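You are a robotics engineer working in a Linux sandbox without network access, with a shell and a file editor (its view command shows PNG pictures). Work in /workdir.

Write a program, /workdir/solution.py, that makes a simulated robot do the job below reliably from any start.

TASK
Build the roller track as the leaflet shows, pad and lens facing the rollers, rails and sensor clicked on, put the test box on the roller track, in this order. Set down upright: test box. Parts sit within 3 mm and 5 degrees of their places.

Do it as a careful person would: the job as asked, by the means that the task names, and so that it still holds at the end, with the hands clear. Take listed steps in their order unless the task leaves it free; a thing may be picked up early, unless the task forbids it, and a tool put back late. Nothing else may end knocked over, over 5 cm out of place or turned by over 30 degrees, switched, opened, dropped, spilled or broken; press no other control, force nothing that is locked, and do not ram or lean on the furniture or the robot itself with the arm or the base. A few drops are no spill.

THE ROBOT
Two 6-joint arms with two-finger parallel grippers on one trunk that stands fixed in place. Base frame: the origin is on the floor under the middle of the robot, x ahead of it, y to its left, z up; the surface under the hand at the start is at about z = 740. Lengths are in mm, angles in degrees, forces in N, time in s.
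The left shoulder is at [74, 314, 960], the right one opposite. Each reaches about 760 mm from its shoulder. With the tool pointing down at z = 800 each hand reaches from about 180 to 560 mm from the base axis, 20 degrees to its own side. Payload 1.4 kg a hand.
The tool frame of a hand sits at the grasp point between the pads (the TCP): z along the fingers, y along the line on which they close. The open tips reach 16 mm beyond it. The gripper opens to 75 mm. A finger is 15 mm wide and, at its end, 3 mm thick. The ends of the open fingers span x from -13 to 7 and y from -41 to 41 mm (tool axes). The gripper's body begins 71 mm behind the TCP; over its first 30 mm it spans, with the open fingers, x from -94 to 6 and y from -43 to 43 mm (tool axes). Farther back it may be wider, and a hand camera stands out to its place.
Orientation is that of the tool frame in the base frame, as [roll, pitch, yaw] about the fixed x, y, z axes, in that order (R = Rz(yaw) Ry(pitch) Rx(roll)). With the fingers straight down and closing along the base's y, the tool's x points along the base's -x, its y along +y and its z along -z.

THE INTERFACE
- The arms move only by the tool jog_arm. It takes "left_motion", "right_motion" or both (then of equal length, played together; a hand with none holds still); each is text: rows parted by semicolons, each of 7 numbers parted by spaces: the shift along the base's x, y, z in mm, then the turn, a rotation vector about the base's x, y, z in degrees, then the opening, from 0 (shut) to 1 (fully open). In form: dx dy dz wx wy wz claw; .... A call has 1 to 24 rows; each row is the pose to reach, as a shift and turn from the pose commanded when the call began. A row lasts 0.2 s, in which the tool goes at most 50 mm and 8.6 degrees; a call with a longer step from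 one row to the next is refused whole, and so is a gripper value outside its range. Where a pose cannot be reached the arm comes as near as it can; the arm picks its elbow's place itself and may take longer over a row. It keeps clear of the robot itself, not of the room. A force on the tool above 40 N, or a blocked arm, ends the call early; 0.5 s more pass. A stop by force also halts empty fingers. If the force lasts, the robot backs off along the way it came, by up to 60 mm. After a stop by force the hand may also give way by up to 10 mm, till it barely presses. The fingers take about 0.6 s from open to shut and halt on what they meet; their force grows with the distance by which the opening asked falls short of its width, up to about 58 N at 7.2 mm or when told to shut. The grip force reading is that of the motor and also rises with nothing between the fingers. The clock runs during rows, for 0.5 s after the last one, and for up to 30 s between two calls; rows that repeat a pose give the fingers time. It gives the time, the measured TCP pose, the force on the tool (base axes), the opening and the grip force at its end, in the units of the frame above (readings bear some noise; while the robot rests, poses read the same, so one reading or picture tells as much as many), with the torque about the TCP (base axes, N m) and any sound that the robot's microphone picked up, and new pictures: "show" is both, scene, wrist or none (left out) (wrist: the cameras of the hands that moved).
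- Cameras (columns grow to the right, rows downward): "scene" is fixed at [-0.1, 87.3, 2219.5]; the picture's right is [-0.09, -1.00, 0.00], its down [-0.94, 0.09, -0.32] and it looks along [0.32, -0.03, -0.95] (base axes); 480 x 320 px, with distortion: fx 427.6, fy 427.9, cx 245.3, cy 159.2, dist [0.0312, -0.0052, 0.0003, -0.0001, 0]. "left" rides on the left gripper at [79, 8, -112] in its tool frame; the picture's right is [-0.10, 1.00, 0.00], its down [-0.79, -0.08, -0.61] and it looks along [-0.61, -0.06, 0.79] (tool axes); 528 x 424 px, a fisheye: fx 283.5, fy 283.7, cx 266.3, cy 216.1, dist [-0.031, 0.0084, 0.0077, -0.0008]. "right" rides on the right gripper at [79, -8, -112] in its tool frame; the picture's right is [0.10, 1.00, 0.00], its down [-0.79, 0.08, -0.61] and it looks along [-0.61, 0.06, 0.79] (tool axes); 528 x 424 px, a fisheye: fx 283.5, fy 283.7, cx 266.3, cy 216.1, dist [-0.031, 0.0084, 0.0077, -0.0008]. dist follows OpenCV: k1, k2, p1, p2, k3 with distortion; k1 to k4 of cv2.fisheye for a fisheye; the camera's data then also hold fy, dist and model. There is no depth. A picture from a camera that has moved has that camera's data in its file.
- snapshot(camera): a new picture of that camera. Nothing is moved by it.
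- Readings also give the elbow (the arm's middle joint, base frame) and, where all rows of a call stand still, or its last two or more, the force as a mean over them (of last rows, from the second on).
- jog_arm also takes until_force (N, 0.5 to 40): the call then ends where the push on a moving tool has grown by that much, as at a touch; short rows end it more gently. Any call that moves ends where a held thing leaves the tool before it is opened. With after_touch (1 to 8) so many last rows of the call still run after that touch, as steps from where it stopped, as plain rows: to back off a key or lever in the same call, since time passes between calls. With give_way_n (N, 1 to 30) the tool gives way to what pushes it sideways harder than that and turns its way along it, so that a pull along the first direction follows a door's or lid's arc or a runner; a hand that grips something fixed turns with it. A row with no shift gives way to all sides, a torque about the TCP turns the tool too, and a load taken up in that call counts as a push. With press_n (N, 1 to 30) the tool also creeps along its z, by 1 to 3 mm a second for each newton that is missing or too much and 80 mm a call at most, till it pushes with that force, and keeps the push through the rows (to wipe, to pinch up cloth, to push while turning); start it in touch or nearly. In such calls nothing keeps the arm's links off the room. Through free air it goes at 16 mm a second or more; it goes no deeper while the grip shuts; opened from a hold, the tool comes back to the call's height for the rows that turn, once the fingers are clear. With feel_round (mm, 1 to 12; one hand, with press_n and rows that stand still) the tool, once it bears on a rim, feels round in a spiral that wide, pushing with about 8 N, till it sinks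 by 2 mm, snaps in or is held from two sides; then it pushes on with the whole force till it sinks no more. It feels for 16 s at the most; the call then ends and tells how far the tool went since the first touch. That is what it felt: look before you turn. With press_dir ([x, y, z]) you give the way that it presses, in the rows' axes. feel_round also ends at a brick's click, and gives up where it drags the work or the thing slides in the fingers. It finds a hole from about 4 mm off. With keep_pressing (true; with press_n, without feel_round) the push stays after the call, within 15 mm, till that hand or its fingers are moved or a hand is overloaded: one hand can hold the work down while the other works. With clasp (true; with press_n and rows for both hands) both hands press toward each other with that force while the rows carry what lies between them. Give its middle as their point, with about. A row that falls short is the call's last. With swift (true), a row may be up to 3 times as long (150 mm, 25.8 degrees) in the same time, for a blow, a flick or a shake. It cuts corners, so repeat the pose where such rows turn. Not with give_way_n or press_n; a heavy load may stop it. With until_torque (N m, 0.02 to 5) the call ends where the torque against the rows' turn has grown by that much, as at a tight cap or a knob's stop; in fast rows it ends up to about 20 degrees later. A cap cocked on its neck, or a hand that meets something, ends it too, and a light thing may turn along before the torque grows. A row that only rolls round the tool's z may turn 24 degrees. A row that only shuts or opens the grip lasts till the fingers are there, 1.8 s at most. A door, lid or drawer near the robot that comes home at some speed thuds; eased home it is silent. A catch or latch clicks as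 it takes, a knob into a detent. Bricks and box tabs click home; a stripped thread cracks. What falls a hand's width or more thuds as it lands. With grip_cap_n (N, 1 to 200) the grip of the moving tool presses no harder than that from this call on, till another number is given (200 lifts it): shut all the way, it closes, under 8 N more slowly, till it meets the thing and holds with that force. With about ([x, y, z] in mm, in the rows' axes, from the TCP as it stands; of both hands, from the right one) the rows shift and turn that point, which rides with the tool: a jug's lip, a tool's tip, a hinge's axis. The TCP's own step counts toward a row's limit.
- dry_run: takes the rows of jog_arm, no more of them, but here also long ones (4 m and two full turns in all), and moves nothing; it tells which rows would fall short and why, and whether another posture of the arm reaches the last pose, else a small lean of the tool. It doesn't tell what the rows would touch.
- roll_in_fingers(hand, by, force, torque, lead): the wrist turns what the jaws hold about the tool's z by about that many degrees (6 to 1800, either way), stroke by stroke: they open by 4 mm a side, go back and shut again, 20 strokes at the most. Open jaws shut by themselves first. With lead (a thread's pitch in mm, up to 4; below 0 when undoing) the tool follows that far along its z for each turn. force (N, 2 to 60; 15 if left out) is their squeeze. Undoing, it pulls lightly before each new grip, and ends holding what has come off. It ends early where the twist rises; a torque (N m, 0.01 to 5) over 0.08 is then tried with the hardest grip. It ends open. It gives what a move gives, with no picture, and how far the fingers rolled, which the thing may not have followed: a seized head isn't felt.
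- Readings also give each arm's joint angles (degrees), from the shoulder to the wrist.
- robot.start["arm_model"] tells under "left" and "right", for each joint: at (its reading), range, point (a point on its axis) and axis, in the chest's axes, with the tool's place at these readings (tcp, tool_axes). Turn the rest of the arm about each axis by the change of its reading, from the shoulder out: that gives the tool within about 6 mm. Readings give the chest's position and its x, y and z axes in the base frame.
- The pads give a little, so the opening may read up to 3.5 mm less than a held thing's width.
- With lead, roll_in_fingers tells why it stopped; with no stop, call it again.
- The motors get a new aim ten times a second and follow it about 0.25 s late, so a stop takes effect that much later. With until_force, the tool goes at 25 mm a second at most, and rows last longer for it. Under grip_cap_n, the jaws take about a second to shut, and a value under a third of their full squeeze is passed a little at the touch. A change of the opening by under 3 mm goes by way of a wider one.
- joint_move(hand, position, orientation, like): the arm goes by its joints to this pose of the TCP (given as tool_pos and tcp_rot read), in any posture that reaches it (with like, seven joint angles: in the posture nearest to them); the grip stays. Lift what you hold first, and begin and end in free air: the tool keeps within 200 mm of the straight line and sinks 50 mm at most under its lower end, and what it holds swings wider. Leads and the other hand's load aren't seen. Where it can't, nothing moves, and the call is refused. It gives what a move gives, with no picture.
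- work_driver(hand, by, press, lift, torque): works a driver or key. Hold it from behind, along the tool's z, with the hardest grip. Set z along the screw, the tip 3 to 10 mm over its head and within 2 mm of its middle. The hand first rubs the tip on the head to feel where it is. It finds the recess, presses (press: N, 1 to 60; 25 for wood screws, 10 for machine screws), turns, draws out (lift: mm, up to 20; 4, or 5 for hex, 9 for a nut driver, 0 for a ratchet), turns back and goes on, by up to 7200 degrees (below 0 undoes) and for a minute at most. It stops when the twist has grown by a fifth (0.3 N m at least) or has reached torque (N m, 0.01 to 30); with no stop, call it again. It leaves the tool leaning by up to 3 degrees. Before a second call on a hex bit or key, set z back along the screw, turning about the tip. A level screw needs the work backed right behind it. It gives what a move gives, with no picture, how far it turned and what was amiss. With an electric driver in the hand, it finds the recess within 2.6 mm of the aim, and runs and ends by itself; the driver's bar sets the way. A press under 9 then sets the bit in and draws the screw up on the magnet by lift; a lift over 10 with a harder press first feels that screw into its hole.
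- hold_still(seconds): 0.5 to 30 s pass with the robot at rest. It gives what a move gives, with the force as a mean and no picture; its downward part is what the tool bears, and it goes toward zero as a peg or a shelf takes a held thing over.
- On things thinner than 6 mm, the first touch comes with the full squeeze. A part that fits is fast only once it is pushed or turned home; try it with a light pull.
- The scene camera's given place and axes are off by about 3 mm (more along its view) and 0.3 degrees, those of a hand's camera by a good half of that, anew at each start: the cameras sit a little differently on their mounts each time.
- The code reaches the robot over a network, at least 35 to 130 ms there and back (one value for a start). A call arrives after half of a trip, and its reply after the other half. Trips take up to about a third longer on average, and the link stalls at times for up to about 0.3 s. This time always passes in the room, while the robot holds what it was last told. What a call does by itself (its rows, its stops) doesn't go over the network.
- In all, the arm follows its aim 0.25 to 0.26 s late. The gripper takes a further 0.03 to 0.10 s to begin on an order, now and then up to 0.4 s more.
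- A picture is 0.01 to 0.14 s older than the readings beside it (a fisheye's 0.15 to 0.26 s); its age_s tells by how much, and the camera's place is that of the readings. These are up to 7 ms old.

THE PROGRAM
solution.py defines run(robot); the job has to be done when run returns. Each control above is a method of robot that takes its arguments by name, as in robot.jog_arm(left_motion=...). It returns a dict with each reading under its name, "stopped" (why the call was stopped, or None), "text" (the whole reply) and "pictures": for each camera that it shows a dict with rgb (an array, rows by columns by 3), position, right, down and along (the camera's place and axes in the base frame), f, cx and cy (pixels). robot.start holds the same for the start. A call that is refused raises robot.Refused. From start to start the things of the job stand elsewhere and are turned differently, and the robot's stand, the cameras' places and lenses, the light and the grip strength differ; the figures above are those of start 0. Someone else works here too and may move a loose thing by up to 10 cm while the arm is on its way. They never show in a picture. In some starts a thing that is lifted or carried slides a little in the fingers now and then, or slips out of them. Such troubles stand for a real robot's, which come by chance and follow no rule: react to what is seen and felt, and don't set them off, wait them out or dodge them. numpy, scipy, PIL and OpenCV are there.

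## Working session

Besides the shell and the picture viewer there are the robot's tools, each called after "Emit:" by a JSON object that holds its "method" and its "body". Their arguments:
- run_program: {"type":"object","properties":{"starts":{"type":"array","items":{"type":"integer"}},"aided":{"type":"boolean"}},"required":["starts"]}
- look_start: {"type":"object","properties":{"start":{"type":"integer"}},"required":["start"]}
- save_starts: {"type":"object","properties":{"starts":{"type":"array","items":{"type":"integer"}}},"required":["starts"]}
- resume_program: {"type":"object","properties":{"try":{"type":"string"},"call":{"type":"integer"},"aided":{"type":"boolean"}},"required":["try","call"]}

Start 0 reads:
clock: 0.0
left_tool_pos: [216.2, 509.5, 985.1]
left_tcp_rot: [179.1, -0.2, -179.9]
left_wrist_force: [0.4, 0.5, -0.2]
left_wrist_torque: [0.03, -0.02, -0.01]
left_grip_width: 75.1
left_gripper_force: 0.0
left_joint angles: [-45.9, 3.4, 0.0, 100.0, 76.1, 90.7, -45.7]
left_elbow: [83.7, 327.5, 1223.5]
right_tool_pos: [265.9, -65.3, 1008.2]
right_tcp_rot: [180.0, 0.3, -179.8]
right_wrist_force: [-0.6, 0.0, 0.3]
right_wrist_torque: [-0.04, 0.0, 0.0]
right_grip_width: 75.0
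right_gripper_force: 0.1
right_joint angles: [43.3, 15.9, 0.0, 79.9, 84.0, 90.2, 43.1]
right_elbow: [125.8, -235.4, 1213.6]
chest position: [-0.0, 0.0, 959.9]
chest axes: [[1.0, 0.0, 0.0], [0.0, 1.0, 0.0], [0.0, 0.0, 1.0]]
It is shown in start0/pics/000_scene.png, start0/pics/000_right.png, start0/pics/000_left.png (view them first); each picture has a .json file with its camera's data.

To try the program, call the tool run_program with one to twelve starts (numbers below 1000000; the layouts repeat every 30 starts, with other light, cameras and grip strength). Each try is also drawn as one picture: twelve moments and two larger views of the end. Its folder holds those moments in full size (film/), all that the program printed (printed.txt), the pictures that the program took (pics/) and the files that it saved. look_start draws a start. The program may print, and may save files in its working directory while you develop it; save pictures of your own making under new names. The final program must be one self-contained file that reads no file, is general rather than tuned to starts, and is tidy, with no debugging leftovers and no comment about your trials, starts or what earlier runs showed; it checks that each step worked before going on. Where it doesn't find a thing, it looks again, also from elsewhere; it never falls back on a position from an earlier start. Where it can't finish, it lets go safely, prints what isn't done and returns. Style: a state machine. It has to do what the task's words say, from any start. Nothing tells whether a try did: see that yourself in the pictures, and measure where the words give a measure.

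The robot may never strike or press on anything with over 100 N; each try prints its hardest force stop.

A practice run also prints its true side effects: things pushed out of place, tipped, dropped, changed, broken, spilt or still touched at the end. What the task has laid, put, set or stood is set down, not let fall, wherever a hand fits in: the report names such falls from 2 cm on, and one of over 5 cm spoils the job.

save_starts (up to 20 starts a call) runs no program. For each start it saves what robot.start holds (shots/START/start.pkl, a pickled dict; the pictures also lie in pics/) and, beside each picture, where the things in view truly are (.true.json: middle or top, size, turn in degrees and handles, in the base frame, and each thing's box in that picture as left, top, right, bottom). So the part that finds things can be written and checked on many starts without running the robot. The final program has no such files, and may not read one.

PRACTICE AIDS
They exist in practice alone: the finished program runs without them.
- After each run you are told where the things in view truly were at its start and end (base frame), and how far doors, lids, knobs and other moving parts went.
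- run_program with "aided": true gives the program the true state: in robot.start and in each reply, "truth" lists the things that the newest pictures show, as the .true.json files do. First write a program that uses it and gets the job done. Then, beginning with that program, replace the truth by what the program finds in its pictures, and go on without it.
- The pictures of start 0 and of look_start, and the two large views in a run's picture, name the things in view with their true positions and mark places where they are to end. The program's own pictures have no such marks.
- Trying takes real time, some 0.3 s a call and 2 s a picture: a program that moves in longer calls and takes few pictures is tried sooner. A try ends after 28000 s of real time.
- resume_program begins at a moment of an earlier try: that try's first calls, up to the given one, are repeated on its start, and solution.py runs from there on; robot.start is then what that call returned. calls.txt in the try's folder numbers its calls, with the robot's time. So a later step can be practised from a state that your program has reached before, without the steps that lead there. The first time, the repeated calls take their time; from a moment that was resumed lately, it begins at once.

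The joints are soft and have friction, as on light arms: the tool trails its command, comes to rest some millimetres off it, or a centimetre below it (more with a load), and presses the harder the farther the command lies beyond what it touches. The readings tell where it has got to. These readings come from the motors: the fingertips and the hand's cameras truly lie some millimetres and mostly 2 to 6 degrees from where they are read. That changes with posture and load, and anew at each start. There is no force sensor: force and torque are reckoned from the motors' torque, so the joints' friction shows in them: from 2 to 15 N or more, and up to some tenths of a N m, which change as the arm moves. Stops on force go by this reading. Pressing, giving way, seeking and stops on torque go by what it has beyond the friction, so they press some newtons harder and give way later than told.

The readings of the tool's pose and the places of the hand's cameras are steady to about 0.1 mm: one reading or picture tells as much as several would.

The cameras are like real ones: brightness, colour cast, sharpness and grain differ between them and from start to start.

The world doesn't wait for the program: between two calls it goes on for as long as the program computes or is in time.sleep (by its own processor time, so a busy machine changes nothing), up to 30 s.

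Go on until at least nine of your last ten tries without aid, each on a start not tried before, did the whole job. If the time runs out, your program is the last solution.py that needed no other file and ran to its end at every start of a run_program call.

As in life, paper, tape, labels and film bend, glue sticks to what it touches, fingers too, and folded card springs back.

```bash
cd /workdir; ls -laR . | head -50; cat start0/pics/*.json; nproc; free -g; python3 -c "import cv2, scipy, numpy; print(cv2.__version__, scipy.__version__, numpy.__version__)"; pip list 2>/dev/null
```

```text
.:
total 16
drwxr-xr-x  4 agent agent 4096 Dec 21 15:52 .
drwxr-xr-x 22 root  root  4096 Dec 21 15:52 ..
drwxr-xr-x  2 agent agent 4096 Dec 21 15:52 pics
drwxr-xr-x  3 agent agent 4096 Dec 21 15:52 start0

./pics:
total 8
drwxr-xr-x 2 agent agent 4096 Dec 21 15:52 .
drwxr-xr-x 4 agent agent 4096 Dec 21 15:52 ..

./start0:
total 12
drwxr-xr-x 3 agent agent 4096 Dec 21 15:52 .
drwxr-xr-x 4 agent agent 4096 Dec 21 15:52 ..
drwxr-xr-x 2 agent agent 4096 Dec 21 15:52 pics

./start0/pics:
total 828
drwxr-xr-x 2 agent agent   4096 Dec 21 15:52 .
drwxr-xr-x 3 agent agent   4096 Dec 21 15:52 ..
-rw-r--r-- 1 agent agent    272 Jan  1  1970 000_left.json
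-rw-r--r-- 1 agent agent 307620 Jan  1  1970 000_left.png
-rw-r--r-- 1 agent agent    272 Jan  1  1970 000_right.json
-rw-r--r-- 1 agent agent 300682 Jan  1  1970 000_right.png
-rw-r--r-- 1 agent agent    271 Jan  1  1970 000_scene.json
-rw-r--r-- 1 agent agent 212412 Jan  1  1970 000_scene.png
{"position": [139.0, 514.1, 1097.5], "right": [0.0949, 0.9954, 0.0167], "down": [0.7895, -0.0855, 0.6077], "along": [0.6063, -0.0445, -0.794], "f": 283.5, "cx": 266.3, "cy": 216.1, "fy": 283.7, "dist": [-0.031, 0.0084, 0.0077, -0.0008], "model": "fisheye", "age_s": 0.184}{"position": [186.9, -73.6, 1118.7], "right": [-0.1003, 0.9949, 0.0009], "down": [0.7842, 0.0785, 0.6154], "along": [0.6122, 0.0625, -0.7881], "f": 283.5, "cx": 266.3, "cy": 216.1, "fy": 283.7, "dist": [-0.031, 0.0084, 0.0077, -0.0008], "model": "fisheye", "age_s": 0.244}{"position": [-0.1, 87.3, 2219.5], "right": [-0.0909, -0.9959, 0.0], "down": [-0.9424, 0.086, -0.3232], "along": [0.3218, -0.0294, -0.9463], "f": 427.6, "cx": 245.3, "cy": 159.2, "fy": 427.9, "dist": [0.0312, -0.0052, 0.0003, -0.0001, 0], "model": "radial", "age_s": 0.1}2
               total        used        free      shared  buff/cache   available
Mem:               3           0           3           0           0           3
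Swap:              0           0           0
4.12.0 1.16.1 2.3.5
```

View /workdir/start0/pics/000_scene.png

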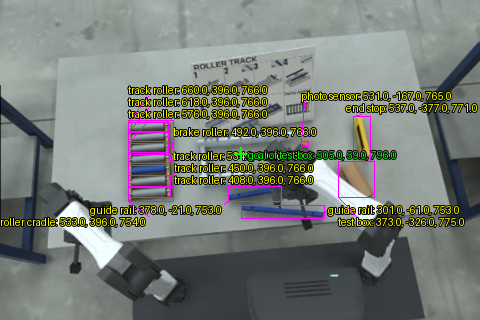

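View /workdir/start0/pics/000_right.png

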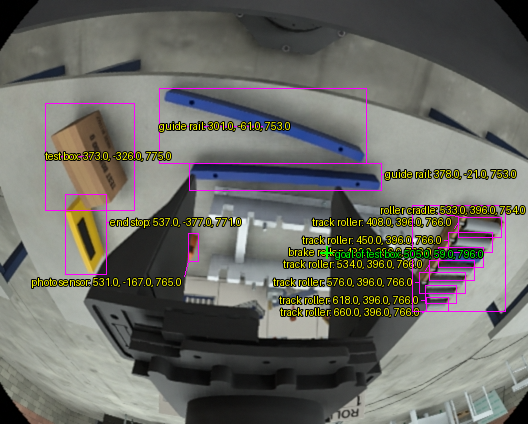

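View /workdir/start0/pics/000_left.png

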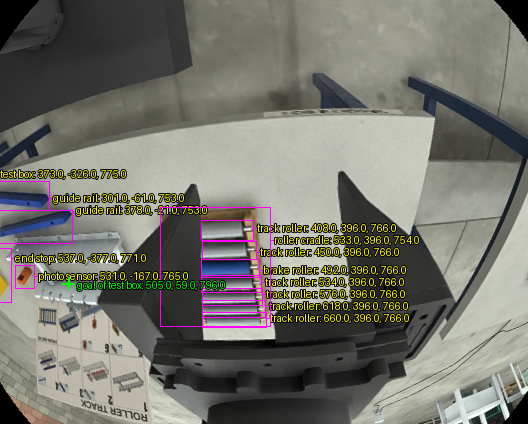

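Emit:
{"method": "save_starts", "body": {"starts": [0,1,2,3,4,5,6,7,8,9,10,11,12,13,14,15,16,17,18,19]}}

```text
shots/0: start.pkl, pics/000_scene.true.json, pics/000_right.true.json, pics/000_left.true.json
shots/1: start.pkl, pics/000_scene.true.json, pics/000_right.true.json, pics/000_left.true.json
shots/2: start.pkl, pics/000_scene.true.json, pics/000_right.true.json, pics/000_left.true.json
shots/3: start.pkl, pics/000_scene.true.json, pics/000_right.true.json, pics/000_left.true.json
shots/4: start.pkl, pics/000_scene.true.json, pics/000_right.true.json, pics/000_left.true.json
shots/5: start.pkl, pics/000_scene.true.json, pics/000_right.true.json, pics/000_left.true.json
shots/6: start.pkl, pics/000_scene.true.json, pics/000_right.true.json, pics/000_left.true.json
shots/7: start.pkl, pics/000_scene.true.json, pics/000_right.true.json, pics/000_left.true.json
shots/8: start.pkl, pics/000_scene.true.json, pics/000_right.true.json, pics/000_left.true.json
shots/9: start.pkl, pics/000_scene.true.json, pics/000_right.true.json, pics/000_left.true.json
shots/10: start.pkl, pics/000_scene.true.json, pics/000_right.true.json, pics/000_left.true.json
shots/11: start.pkl, pics/000_scene.true.json, pics/000_right.true.json, pics/000_left.true.json
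shots/12: start.pkl, pics/000_scene.true.json, pics/000_right.true.json, pics/000_left.true.json
shots/13: start.pkl, pics/000_scene.true.json, pics/000_right.true.json, pics/000_left.true.json
shots/14: start.pkl, pics/000_scene.true.json, pics/000_right.true.json, pics/000_left.true.json
shots/15: start.pkl, pics/000_scene.true.json, pics/000_right.true.json, pics/000_left.true.json
shots/16: start.pkl, pics/000_scene.true.json, pics/000_right.true.json, pics/000_left.true.json
shots/17: start.pkl, pics/000_scene.true.json, pics/000_right.true.json, pics/000_left.true.json
shots/18: start.pkl, pics/000_scene.true.json, pics/000_right.true.json, pics/000_left.true.json
shots/19: start.pkl, pics/000_scene.true.json, pics/000_right.true.json, pics/000_left.true.json
```

```bash
cd /workdir; ls shots shots/0 shots/0/pics; cat shots/0/pics/*scene*.true.json
```

```text
shots:
0
1
10
11
12
13
14
15
16
17
18
19
2
3
4
5
6
7
8
9

shots/0:
pics
start.pkl

shots/0/pics:
000_left.json
000_left.png
000_left.true.json
000_right.json
000_right.png
000_right.true.json
000_scene.json
000_scene.png
000_scene.true.json
{"time_s": 0.0, "things": [{"name": "track roller", "centre": [408.0, 396.0, 766.0], "size": [25.0, 25.0, 144.0], "yaw": 180.0, "tilt": 90, "foot_top_z": [751.0, 781.0], "box": [128, 187, 170, 197]}, {"name": "track roller", "centre": [450.0, 396.0, 766.0], "size": [25.0, 25.0, 144.0], "yaw": 180.0, "tilt": 90, "foot_top_z": [751.0, 781.0], "box": [128, 175, 170, 186]}, {"name": "track roller", "centre": [534.0, 396.0, 766.0], "size": [25.0, 25.0, 144.0], "yaw": 180.0, "tilt": 90, "foot_top_z": [751.0, 781.0], "box": [128, 154, 169, 163]}, {"name": "track roller", "centre": [576.0, 396.0, 766.0], "size": [25.0, 25.0, 144.0], "yaw": 180.0, "tilt": 90, "foot_top_z": [751.0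, 781.0], "box": [128, 143, 168, 152]}, {"name": "track roller", "centre": [618.0, 396.0, 766.0], "size": [25.0, 25.0, 144.0], "yaw": 180.0, "tilt": 90, "foot_top_z": [751.0, 781.0], "box": [128, 132, 168, 141]}, {"name": "brake roller", "centre": [492.0, 396.0, 766.0], "size": [25.0, 25.0, 144.0], "yaw": 180.0, "tilt": 90, "foot_top_z": [751.0, 781.0], "box": [128, 165, 169, 175]}, {"name": "track roller", "centre": [660.0, 396.0, 766.0], "size": [25.0, 25.0, 144.0], "yaw": 180.0, "tilt": 90, "foot_top_z": [751.0, 781.0], "box": [128, 122, 168, 131]}, {"name": "end stop", "centre": [537.0, -377.0, 771.0], "size": [18.0, 152.0, 62.0], "yaw": -88.0, "tilt": 0, "foot_top_z": [740.0, 802.0], "box": [353, 116, 370, 161]}, {"name": "guide rail", "centre": [301.0, -61.0, 753.0], "size": [286.0, 14.0, 26.0], "yaw": -100.0, "tilt": 0, "foot_top_z": [740.0, 766.0], "box": [241, 205, 324, 218]}, {"name": "guide rail", "centre": [378.0, -21.0, 753.0], "size": [286.0, 14.0, 26.0], "yaw": -85.0, "tilt": 0, "foot_top_z": [740.0, 766.0], "box": [228, 186, 281, 201]}, {"name": "photo sensor", "centre": [531.0, -167.0, 765.0], "size": [22.0, 18.0, 50.0], "yaw": -114.0, "tilt": 0, "foot_top_z": [740.0, 790.0], "box": [301, 141, 308, 146]}, {"name": "test box", "centre": [373.0, -326.0, 775.0], "size": [130.0, 55.0, 70.0], "yaw": -161.0, "tilt": 0, "foot_top_z": [740.0, 810.0], "box": [338, 161, 374, 197]}, {"name": "roller track", "top": [505.0, 59.0, 796.0], "size": [296.0, 120.0], "yaw": -90.0}, {"name": "roller cradle", "centre": [533.0, 396.0, 754.0], "size": [156.0, 290.0, 29.0], "yaw": -90.0, "tilt": 0, "foot_top_z": [740.0, 769.0], "box": [128, 120, 173, 201]}]}
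```

Emit:
{"method": "save_starts", "body": {"starts": [20,21,22,23,24,25,26,27,28,29]}}

```text
shots/20: start.pkl, pics/000_scene.true.json, pics/000_right.true.json, pics/000_left.true.json
shots/21: start.pkl, pics/000_scene.true.json, pics/000_right.true.json, pics/000_left.true.json
shots/22: start.pkl, pics/000_scene.true.json, pics/000_right.true.json, pics/000_left.true.json
shots/23: start.pkl, pics/000_scene.true.json, pics/000_right.true.json, pics/000_left.true.json
shots/24: start.pkl, pics/000_scene.true.json, pics/000_right.true.json, pics/000_left.true.json
shots/25: start.pkl, pics/000_scene.true.json, pics/000_right.true.json, pics/000_left.true.json
shots/26: start.pkl, pics/000_scene.true.json, pics/000_right.true.json, pics/000_left.true.json
shots/27: start.pkl, pics/000_scene.true.json, pics/000_right.true.json, pics/000_left.true.json
shots/28: start.pkl, pics/000_scene.true.json, pics/000_right.true.json, pics/000_left.true.json
shots/29: start.pkl, pics/000_scene.true.json, pics/000_right.true.json, pics/000_left.true.json
```

```bash
cd /workdir; python3 -c "
import pickle
s=pickle.load(open('shots/0/start.pkl','rb'))
for k,v in s.items():
    if k=='pictures':
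        for c,p in v.items(): print(c,{a:(b.shape if a=='rgb' else b) for a,b in p.items()})
    else: print(k,':',v)
"
python3 -c "
import cv2
for c in ['scene','left','right']:
    im=cv2.imread(f'/workdir/shots/0/pics/000_{c}.png')
    cv2.imwrite(f'/tmp/{c}.png',cv2.resize(im,None,fx=3,fy=3,interpolation=cv2.INTER_CUBIC))
"
```

```text
stopped : None
text : clock: 0.0
left_tool_pos: [216.2, 509.5, 985.1]
left_tcp_rot: [179.1, -0.2, -179.9]
left_wrist_force: [0.4, 0.5, -0.2]
left_wrist_torque: [0.03, -0.02, -0.01]
left_grip_width: 75.1
left_gripper_force: 0.0
left_joint angles: [-45.9, 3.4, 0.0, 100.0, 76.1, 90.7, -45.7]
left_elbow: [83.7, 327.5, 1223.5]
right_tool_pos: [265.9, -65.3, 1008.2]
right_tcp_rot: [180.0, 0.3, -179.8]
right_wrist_force: [-0.6, 0.0, 0.3]
right_wrist_torque: [-0.04, 0.0, 0.0]
right_grip_width: 75.0
right_gripper_force: 0.1
right_joint angles: [43.3, 15.9, 0.0, 79.9, 84.0, 90.2, 43.1]
right_elbow: [125.8, -235.4, 1213.6]
chest position: [-0.0, 0.0, 959.9]
chest axes: [[1.0, 0.0, 0.0], [0.0, 1.0, 0.0], [0.0, 0.0, 1.0]]
clock : 0.0
left_tool_pos : [216.2, 509.5, 985.1]
left_tcp_rot : [179.1, -0.2, -179.9]
left_wrist_force : [0.4, 0.5, -0.2]
left_wrist_torque : [0.03, -0.02, -0.01]
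left_grip_width : 75.1
left_gripper_force : 0.0
left_joint angles : [-45.9, 3.4, 0.0, 100.0, 76.1, 90.7, -45.7]
left_elbow : [83.7, 327.5, 1223.5]
right_tool_pos : [265.9, -65.3, 1008.2]
right_tcp_rot : [180.0, 0.3, -179.8]
right_wrist_force : [-0.6, 0.0, 0.3]
right_wrist_torque : [-0.04, 0.0, 0.0]
right_grip_width : 75.0
right_gripper_force : 0.1
right_joint angles : [43.3, 15.9, 0.0, 79.9, 84.0, 90.2, 43.1]
right_elbow : [125.8, -235.4, 1213.6]
chest position : [-0.0, 0.0, 959.9]
chest axes : [[1.0, 0.0, 0.0], [0.0, 1.0, 0.0], [0.0, 0.0, 1.0]]
scene {'position': array([-1.0000e-01,  8.7300e+01,  2.2195e+03]), 'right': array([-0.0909, -0.9959,  0.    ]), 'down': array([-0.9424,  0.086 , -0.3232]), 'along': array([ 0.3218, -0.0294, -0.9463]), 'f': 427.6, 'cx': 245.3, 'cy': 159.2, 'fy': 427.9, 'dist': array([ 0.0312, -0.0052,  0.0003, -0.0001,  0.    ]), 'model': 'radial', 'age_s': 0.1, 'rgb': (320, 480, 3)}
right {'position': array([ 186.9,  -73.6, 1118.7]), 'right': array([-1.003e-01,  9.949e-01,  9.000e-04]), 'down': array([0.7842, 0.0785, 0.6154]), 'along': array([ 0.6122,  0.0625, -0.7881]), 'f': 283.5, 'cx': 266.3, 'cy': 216.1, 'fy': 283.7, 'dist': array([-0.031 ,  0.0084,  0.0077, -0.0008]), 'model': 'fisheye', 'age_s': 0.244, 'rgb': (424, 528, 3)}
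left {'position': array([ 139. ,  514.1, 1097.5]), 'right': array([0.0949, 0.9954, 0.0167]), 'down': array([ 0.7895, -0.0855,  0.6077]), 'along': array([ 0.6063, -0.0445, -0.794 ]), 'f': 283.5, 'cx': 266.3, 'cy': 216.1, 'fy': 283.7, 'dist': array([-0.031 ,  0.0084,  0.0077, -0.0008]), 'model': 'fisheye', 'age_s': 0.184, 'rgb': (424, 528, 3)}
arm_model : {'left': {'at': [-45.88, 3.35, 0.0, 100.0, 76.13, 90.74, -45.74], 'range': [[-148.0, 173.0], [-88.0, 118.0], [0.0, 0.0], [2.0, 175.0], [-88.0, 88.0], [2.0, 178.0], [-118.0, 118.0]], 'point': [[60.0, 300.0, -40.9], [73.9, 314.3, 0.0], [73.9, 314.3, 0.0], [84.7, 325.4, 263.5], [260.3, 506.5, 265.4], [288.2, 535.3, 191.7], [260.6, 507.5, 156.1]], 'axis': [[0.0, 0.0, -1.0], [-0.7179, 0.6962, 0.0], [0.0, 0.0, 0.0], [-0.7179, 0.6962, 0.0], [-0.7179, 0.6962, 0.0], [0.6962, 0.7178, 0.0091], [0.003, -0.0155, 0.9999]], 'slides': [False, False, False, False, False, False, False], 'tcp': [216.2, 509.5, 25.2], 'tool_axes': [[-1.0, -0.0026, 0.0029], [-0.0025, 0.9999, 0.0156], [-0.003, 0.0155, -0.9999]]}, 'right': {'at': [43.3, 15.89, 0.0, 79.94, 83.95, 90.2, 43.12], 'range': [[-148.0, 173.0], [-88.0, 118.0], [0.0, 0.0], [2.0, 175.0], [-88.0, 88.0], [2.0, 178.0], [-118.0, 118.0]], 'point': [[60.0, -300.0, -40.9], [74.5, -286.3, 0.0], [74.5, -286.3, 0.0], [127.1, -236.7, 253.9], [309.0, -65.4, 288.7], [337.9, -38.1, 214.8], [309.4, -65.2, 179.4]], 'axis': [[0.0, 0.0, 1.0], [-0.6858, 0.7278, 0.0], [0.0, 0.0, 0.0], [-0.6858, 0.7278, 0.0], [-0.6858, 0.7278, 0.0], [-0.7278, -0.6858, -0.0037], [0.0051, -0.0001, -1.0]], 'slides': [False, False, False, False, False, False, False], 'tcp': [266.0, -65.3, 48.2], 'tool_axes': [[-1.0, -0.0032, -0.0051], [-0.0032, 1.0, -0.0001], [0.0051, -0.0001, -1.0]]}}
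```

View /tmp/scene.png

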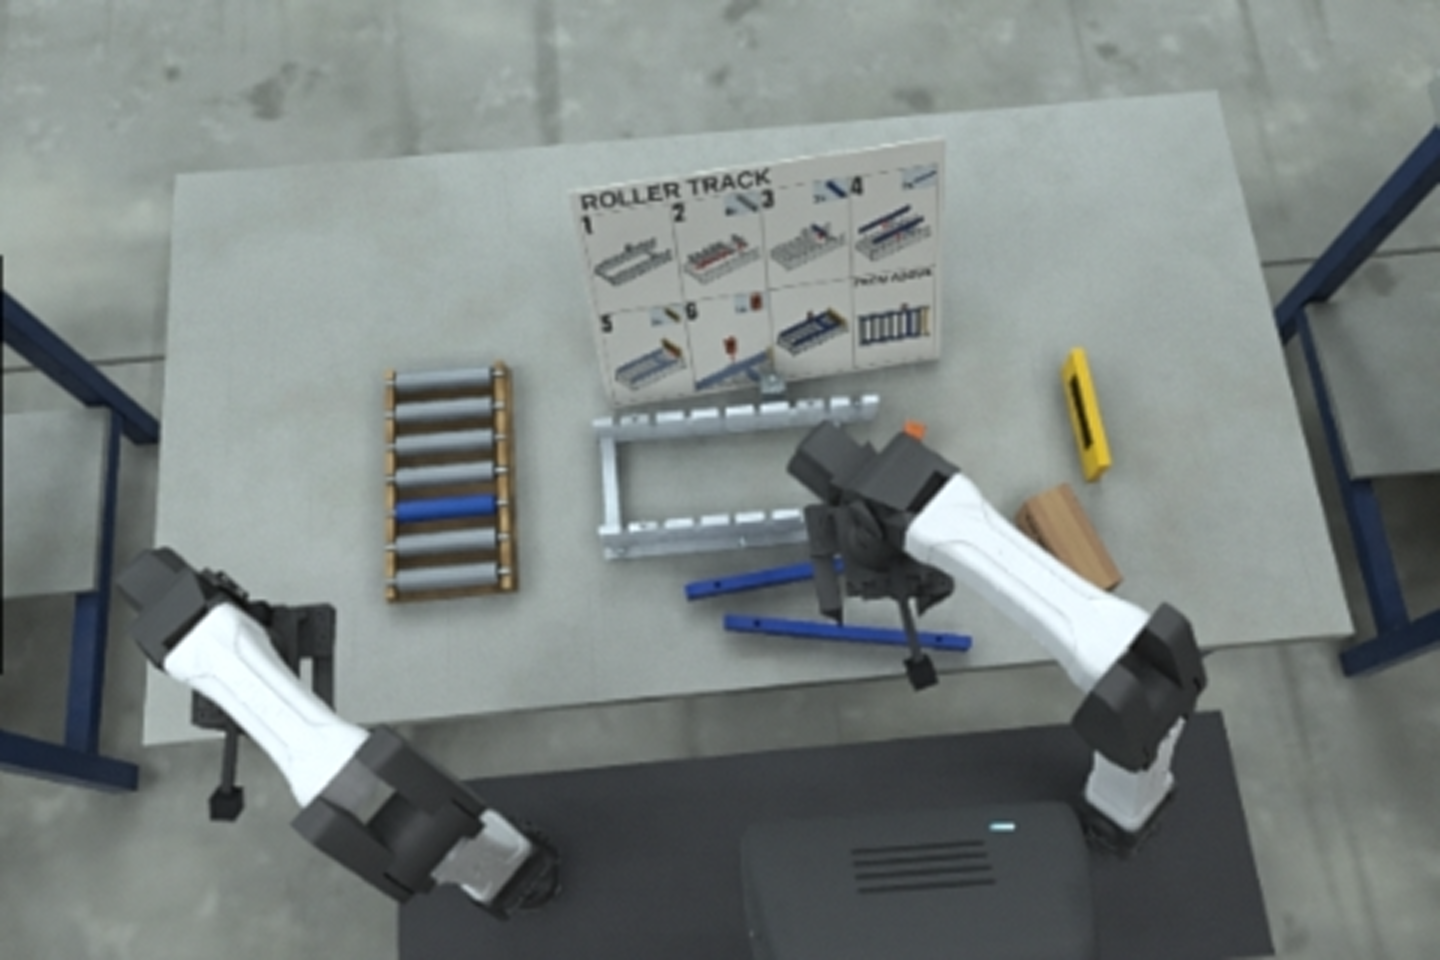

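View /tmp/left.png

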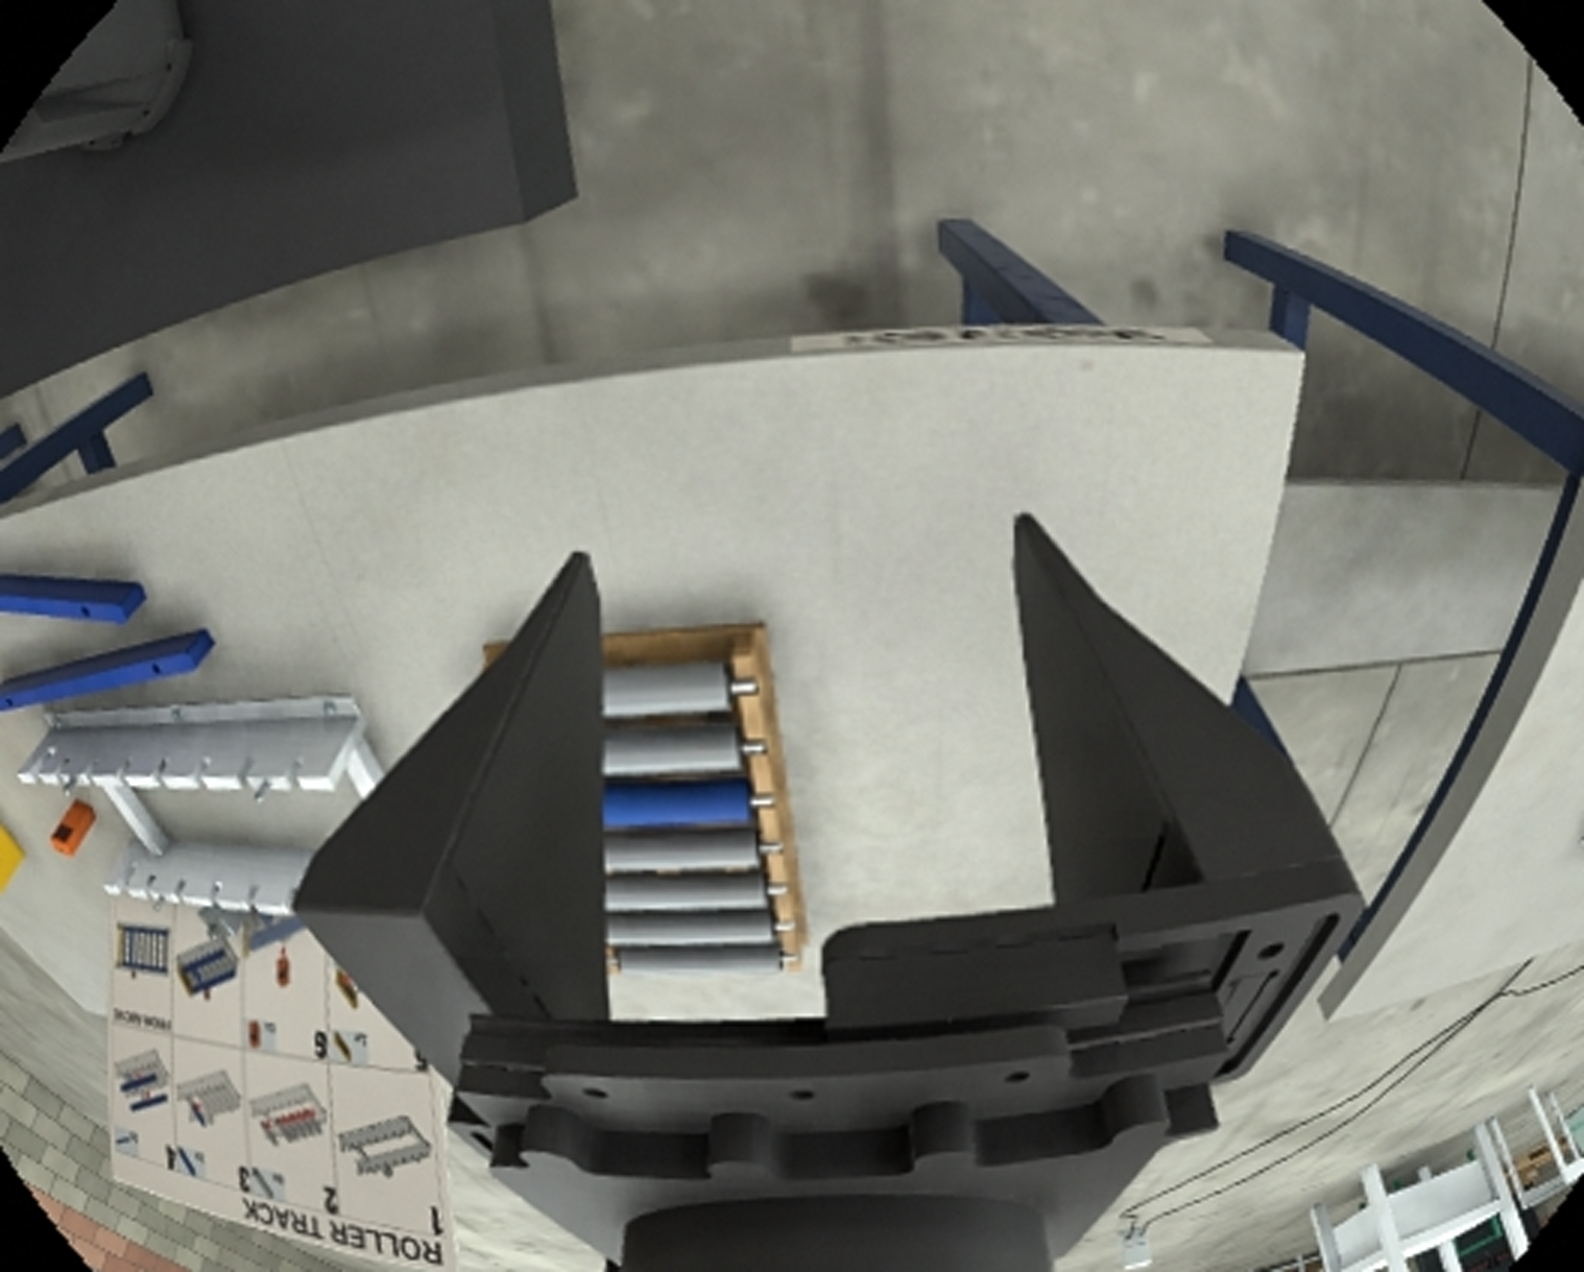

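View /tmp/right.png

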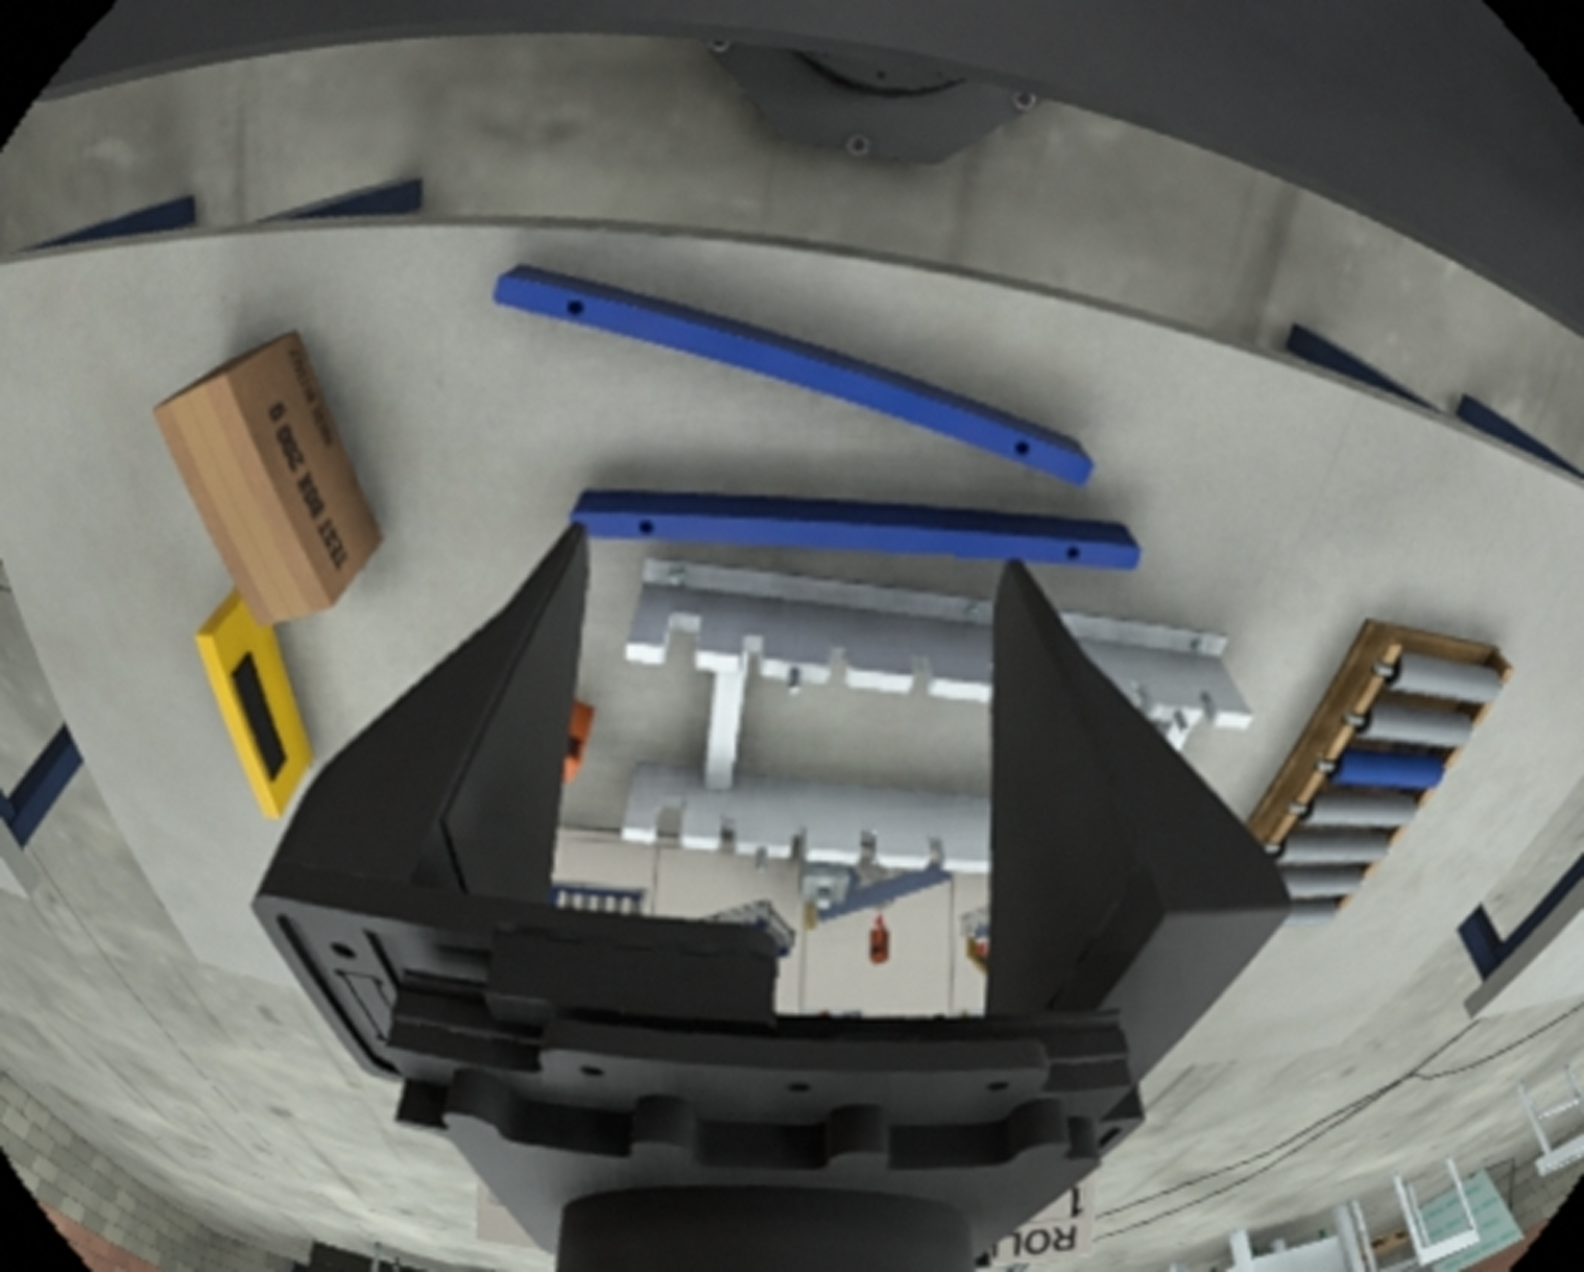

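```bash
cd /workdir; python3 -c "
import cv2, numpy as np, json
ims=[]
for s in range(30):
    im=cv2.imread(f'shots/{s}/pics/000_scene.png')
    im=cv2.resize(im[30:260,70:430],None,fx=1.5,fy=1.5,interpolation=cv2.INTER_CUBIC)
    cv2.putText(im,str(s),(5,25),0,0.9,(0,0,255),2)
    ims.append(im)
for k in range(3):
    sub=ims[k*12:(k+1)*12]
    while len(sub)%3: sub.append(sub[0]*0)
    cv2.imwrite(f'/tmp/m{k}.png',np.vstack([np.hstack(sub[i:i+3]) for i in range(0,len(sub),3)]))
for s in range(30):
    th={}
    T=[]
    for c in ['scene','left','right']:
        for t in json.load(open(f'shots/{s}/pics/000_{c}.true.json'))['things']:
            p=t.get('centre',t.get('top'))
            th[(t['name'],tuple(p))]=t
    o=[]
    nr=0
    for (n,p),t in th.items():
        if n=='track roller': nr+=1; continue
        o.append('%s %d,%d,%d y%d'%(n.split()[-1],*p,t['yaw'])+(' %s'%t['size'] if n in('roller track','roller cradle') else ''))
    print(s,nr,' | '.join(o))
"
```

```text
0 6 roller 492,396,766 y180 | stop 537,-377,771 y-88 | rail 301,-61,753 y-100 | rail 378,-21,753 y-85 | sensor 531,-167,765 y-114 | box 373,-326,775 y-161 | track 505,59,796 y-90 [296.0, 120.0] | cradle 533,396,754 y-90 [156.0, 290.0, 29.0]
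1 6 roller 429,292,766 y-153 | stop 597,-441,771 y-118 | rail 292,-12,753 y103 | rail 213,-123,753 y-90 | sensor 317,-238,765 y-38 | box 345,-405,775 y113 | track 455,-41,796 y-90 [296.0, 120.0] | cradle 466,311,754 y-63 [156.0, 290.0, 29.0]
2 6 roller 458,432,766 y173 | stop 754,-204,771 y-119 | rail 347,89,753 y-95 | rail 437,109,753 y-89 | sensor 548,-211,765 y97 | box 416,-203,775 y-104 | track 555,109,796 y-90 [296.0, 120.0] | cradle 499,427,754 y-97 [156.0, 290.0, 29.0]
3 6 roller 359,266,766 y-173 | stop 559,-302,771 y-64 | rail 248,-70,753 y73 | rail 316,148,753 y178 | sensor 278,-421,765 y57 | box 265,-296,775 y163 | track 405,-41,796 y-90 [296.0, 120.0] | cradle 400,271,754 y-83 [156.0, 290.0, 29.0]
4 6 roller 330,201,766 y-174 | stop 531,-401,771 y28 | rail 210,-167,753 y-92 | rail 255,-74,753 y92 | sensor 401,-129,765 y174 | box 381,-446,775 y14 | track 405,-91,796 y-90 [296.0, 120.0] | cradle 371,206,754 y-84 [156.0, 290.0, 29.0] | leaflet 727,-184,873 y-94
5 6 roller 366,223,766 y-171 | stop 383,-435,771 y79 | rail 256,-146,753 y96 | rail 329,-137,753 y-92 | sensor 632,-380,765 y-57 | box 454,-335,775 y36 | track 455,-91,796 y-90 [296.0, 120.0] | cradle 407,230,754 y-81 [156.0, 290.0, 29.0]
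6 6 roller 415,193,766 y-162 | stop 467,-105,771 y3 | rail 265,-432,753 y88 | rail 293,-97,753 y-98 | sensor 594,-494,765 y-120 | box 493,-343,775 y100 | track 455,-91,796 y-90 [296.0, 120.0] | cradle 455,206,754 y-72 [156.0, 290.0, 29.0] | leaflet 703,-196,873 y-85
7 6 roller 501,466,766 y172 | stop 545,-183,771 y44 | rail 323,106,753 y87 | rail 377,58,753 y-90 | sensor 510,96,765 y-138 | box 408,-222,775 y51 | track 505,109,796 y-90 [296.0, 120.0] | cradle 542,460,754 y-98 [156.0, 290.0, 29.0]
8 6 roller 376,246,766 y172 | stop 301,-364,771 y-12 | rail 242,-46,753 y87 | rail 293,-18,753 y-87 | sensor 565,-260,765 y-38 | box 413,-504,775 y-46 | track 455,-41,796 y-90 [296.0, 120.0] | cradle 417,241,754 y-98 [156.0, 290.0, 29.0]
9 6 roller 292,336,766 y171 | stop 262,-279,771 y174 | rail 274,-24,753 y-84 | rail 196,-10,753 y-89 | sensor 467,-275,765 y154 | box 441,-428,775 y-4 | track 405,9,796 y-90 [296.0, 120.0] | cradle 332,330,754 y-99 [156.0, 290.0, 29.0] | leaflet 670,-28,873 y-102
10 6 roller 473,419,766 y-158 | stop 463,-184,771 y16 | rail 305,-14,753 y-92 | rail 369,80,753 y-92 | sensor 650,37,765 y175 | box 473,-366,775 y163 | track 505,109,796 y-90 [296.0, 120.0] | cradle 511,434,754 y-68 [156.0, 290.0, 29.0]
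11 6 roller 469,331,766 y157 | stop 528,13,771 y7 | rail 306,-7,753 y-91 | rail 370,-65,753 y78 | sensor 532,-282,765 y-139 | box 580,-441,775 y-1 | track 505,9,796 y-90 [296.0, 120.0] | cradle 507,315,754 y-113 [156.0, 290.0, 29.0]
12 6 roller 407,171,766 y-180 | stop 275,-497,771 y144 | rail 281,-69,753 y73 | rail 378,-387,753 y-177 | sensor 671,-290,765 y-42 | box 466,-516,775 y20 | track 455,-141,796 y-90 [296.0, 120.0] | cradle 449,171,754 y-90 [156.0, 290.0, 29.0]
13 6 roller 441,256,766 y176 | stop 613,-371,771 y-32 | rail 327,-83,753 y-93 | rail 396,-123,753 y84 | sensor 589,-262,765 y8 | box 413,-426,775 y-115 | track 505,-41,796 y-90 [296.0, 120.0] | cradle 482,253,754 y-94 [156.0, 290.0, 29.0]
14 6 roller 496,332,766 y-168 | stop 569,-292,771 y-92 | rail 248,99,753 y-91 | rail 326,53,753 y-87 | sensor 594,-196,765 y-171 | box 360,-306,775 y69 | track 455,9,796 y-90 [296.0, 120.0] | cradle 536,340,754 y-78 [156.0, 290.0, 29.0]
15 6 roller 461,344,766 y-171 | stop 493,45,771 y-14 | rail 282,-2,753 y82 | rail 352,77,753 y-92 | sensor 297,-330,765 y104 | box 395,-338,775 y-39 | track 505,9,796 y-90 [296.0, 120.0] | cradle 502,351,754 y-81 [156.0, 290.0, 29.0]
16 6 roller 455,341,766 y-166 | stop 415,-355,771 y61 | rail 282,-75,753 y-91 | rail 353,1,753 y-79 | sensor 645,-38,765 y148 | box 484,-220,775 y16 | track 505,9,796 y-90 [296.0, 120.0] | cradle 495,351,754 y-76 [156.0, 290.0, 29.0]
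17 6 roller 481,255,766 y-163 | stop 403,-471,771 y-150 | rail 302,94,753 y-82 | rail 368,-55,753 y-91 | sensor 478,-73,765 y-7 | box 386,-343,775 y171 | track 505,-41,796 y-90 [296.0, 120.0]
18 6 roller 422,291,766 y172 | stop 387,-415,771 y-77 | rail 240,8,753 y-96 | rail 310,-49,753 y-79 | sensor 418,-83,765 y121 | box 441,-272,775 y-148 | track 455,-41,796 y-90 [296.0, 120.0] | cradle 462,285,754 y-98 [156.0, 290.0, 29.0]
19 6 roller 486,332,766 y162 | stop 481,-248,771 y-23 | rail 301,-45,753 y79 | rail 378,-16,753 y-89 | sensor 354,-370,765 y-18 | box 354,-282,775 y20 | track 505,9,796 y-90 [296.0, 120.0] | cradle 525,319,754 y-108 [156.0, 290.0, 29.0]
20 6 roller 374,416,766 y155 | stop 445,-366,771 y127 | rail 227,69,753 y92 | rail 290,92,753 y-100 | sensor 262,-323,765 y90 | box 433,-242,775 y170 | track 455,59,796 y-90 [296.0, 120.0] | cradle 412,399,754 y-115 [156.0, 290.0, 29.0]
21 6 roller 431,444,766 y157 | stop 400,-301,771 y-171 | rail 282,136,753 y95 | rail 341,103,753 y-86 | sensor 501,112,765 y54 | box 576,-178,775 y57 | track 505,109,796 y-90 [296.0, 120.0] | cradle 469,428,754 y-113 [156.0, 290.0, 29.0]
22 6 roller 369,153,766 y-161 | stop 312,-541,771 y150 | rail 250,-143,753 y-87 | rail 329,-185,753 y-85 | sensor 579,-163,765 y-131 | box 429,-521,775 y113 | track 455,-141,796 y-90 [296.0, 120.0] | cradle 408,167,754 y-71 [156.0, 290.0, 29.0]
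23 6 roller 364,287,766 y-175 | stop 538,-367,771 y26 | rail 322,-147,753 y-71 | rail 622,62,753 y-87 | sensor 253,-336,765 y-66 | box 374,-398,775 y56 | track 455,-41,796 y-90 [296.0, 120.0] | cradle 405,291,754 y-85 [156.0, 290.0, 29.0]
24 6 roller 289,210,766 y178 | stop 476,-414,771 y168 | rail 378,82,753 y-171 | rail 266,-192,753 y-91 | sensor 205,-204,765 y-105 | box 321,-419,775 y92 | track 405,-91,796 y-90 [296.0, 120.0] | cradle 330,209,754 y-92 [156.0, 290.0, 29.0] | leaflet 696,-161,873 y-86
25 6 roller 500,390,766 y-158 | stop 530,-223,771 y-98 | rail 284,45,753 y-89 | rail 347,103,753 y-101 | sensor 531,-8,765 y-152 | box 418,-356,775 y-26 | track 505,59,796 y-90 [296.0, 120.0] | cradle 538,405,754 y-68 [156.0, 290.0, 29.0]
26 6 roller 400,233,766 y178 | stop 469,-364,771 y-158 | rail 276,-112,753 y-89 | rail 339,-90,753 y-89 | sensor 410,-221,765 y-44 | box 245,-376,775 y-91 | track 455,-41,796 y-90 [296.0, 120.0] | cradle 441,232,754 y-92 [156.0, 290.0, 29.0]
27 6 roller 424,293,766 y152 | stop 360,-401,771 y159 | rail 268,-74,753 y-94 | rail 318,-68,753 y-93 | sensor 367,-265,765 y108 | box 507,-331,775 y150 | track 455,-41,796 y-90 [296.0, 120.0] | cradle 460,274,754 y-118 [156.0, 290.0, 29.0]
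28 6 roller 406,370,766 y-160 | stop 352,-330,771 y109 | rail 274,46,753 y86 | rail 480,-216,753 y-12 | sensor 448,114,765 y170 | box 570,-329,775 y4 | track 455,59,796 y-90 [296.0, 120.0] | cradle 445,384,754 y-70 [156.0, 290.0, 29.0]
29 6 roller 371,447,766 y167 | stop 452,-152,771 y-4 | rail 179,125,753 y-91 | rail 248,113,753 y-75 | sensor 209,-151,765 y66 | box 314,-155,775 y23 | track 405,109,796 y-90 [296.0, 120.0] | cradle 411,438,754 y-103 [156.0, 290.0, 29.0]
```

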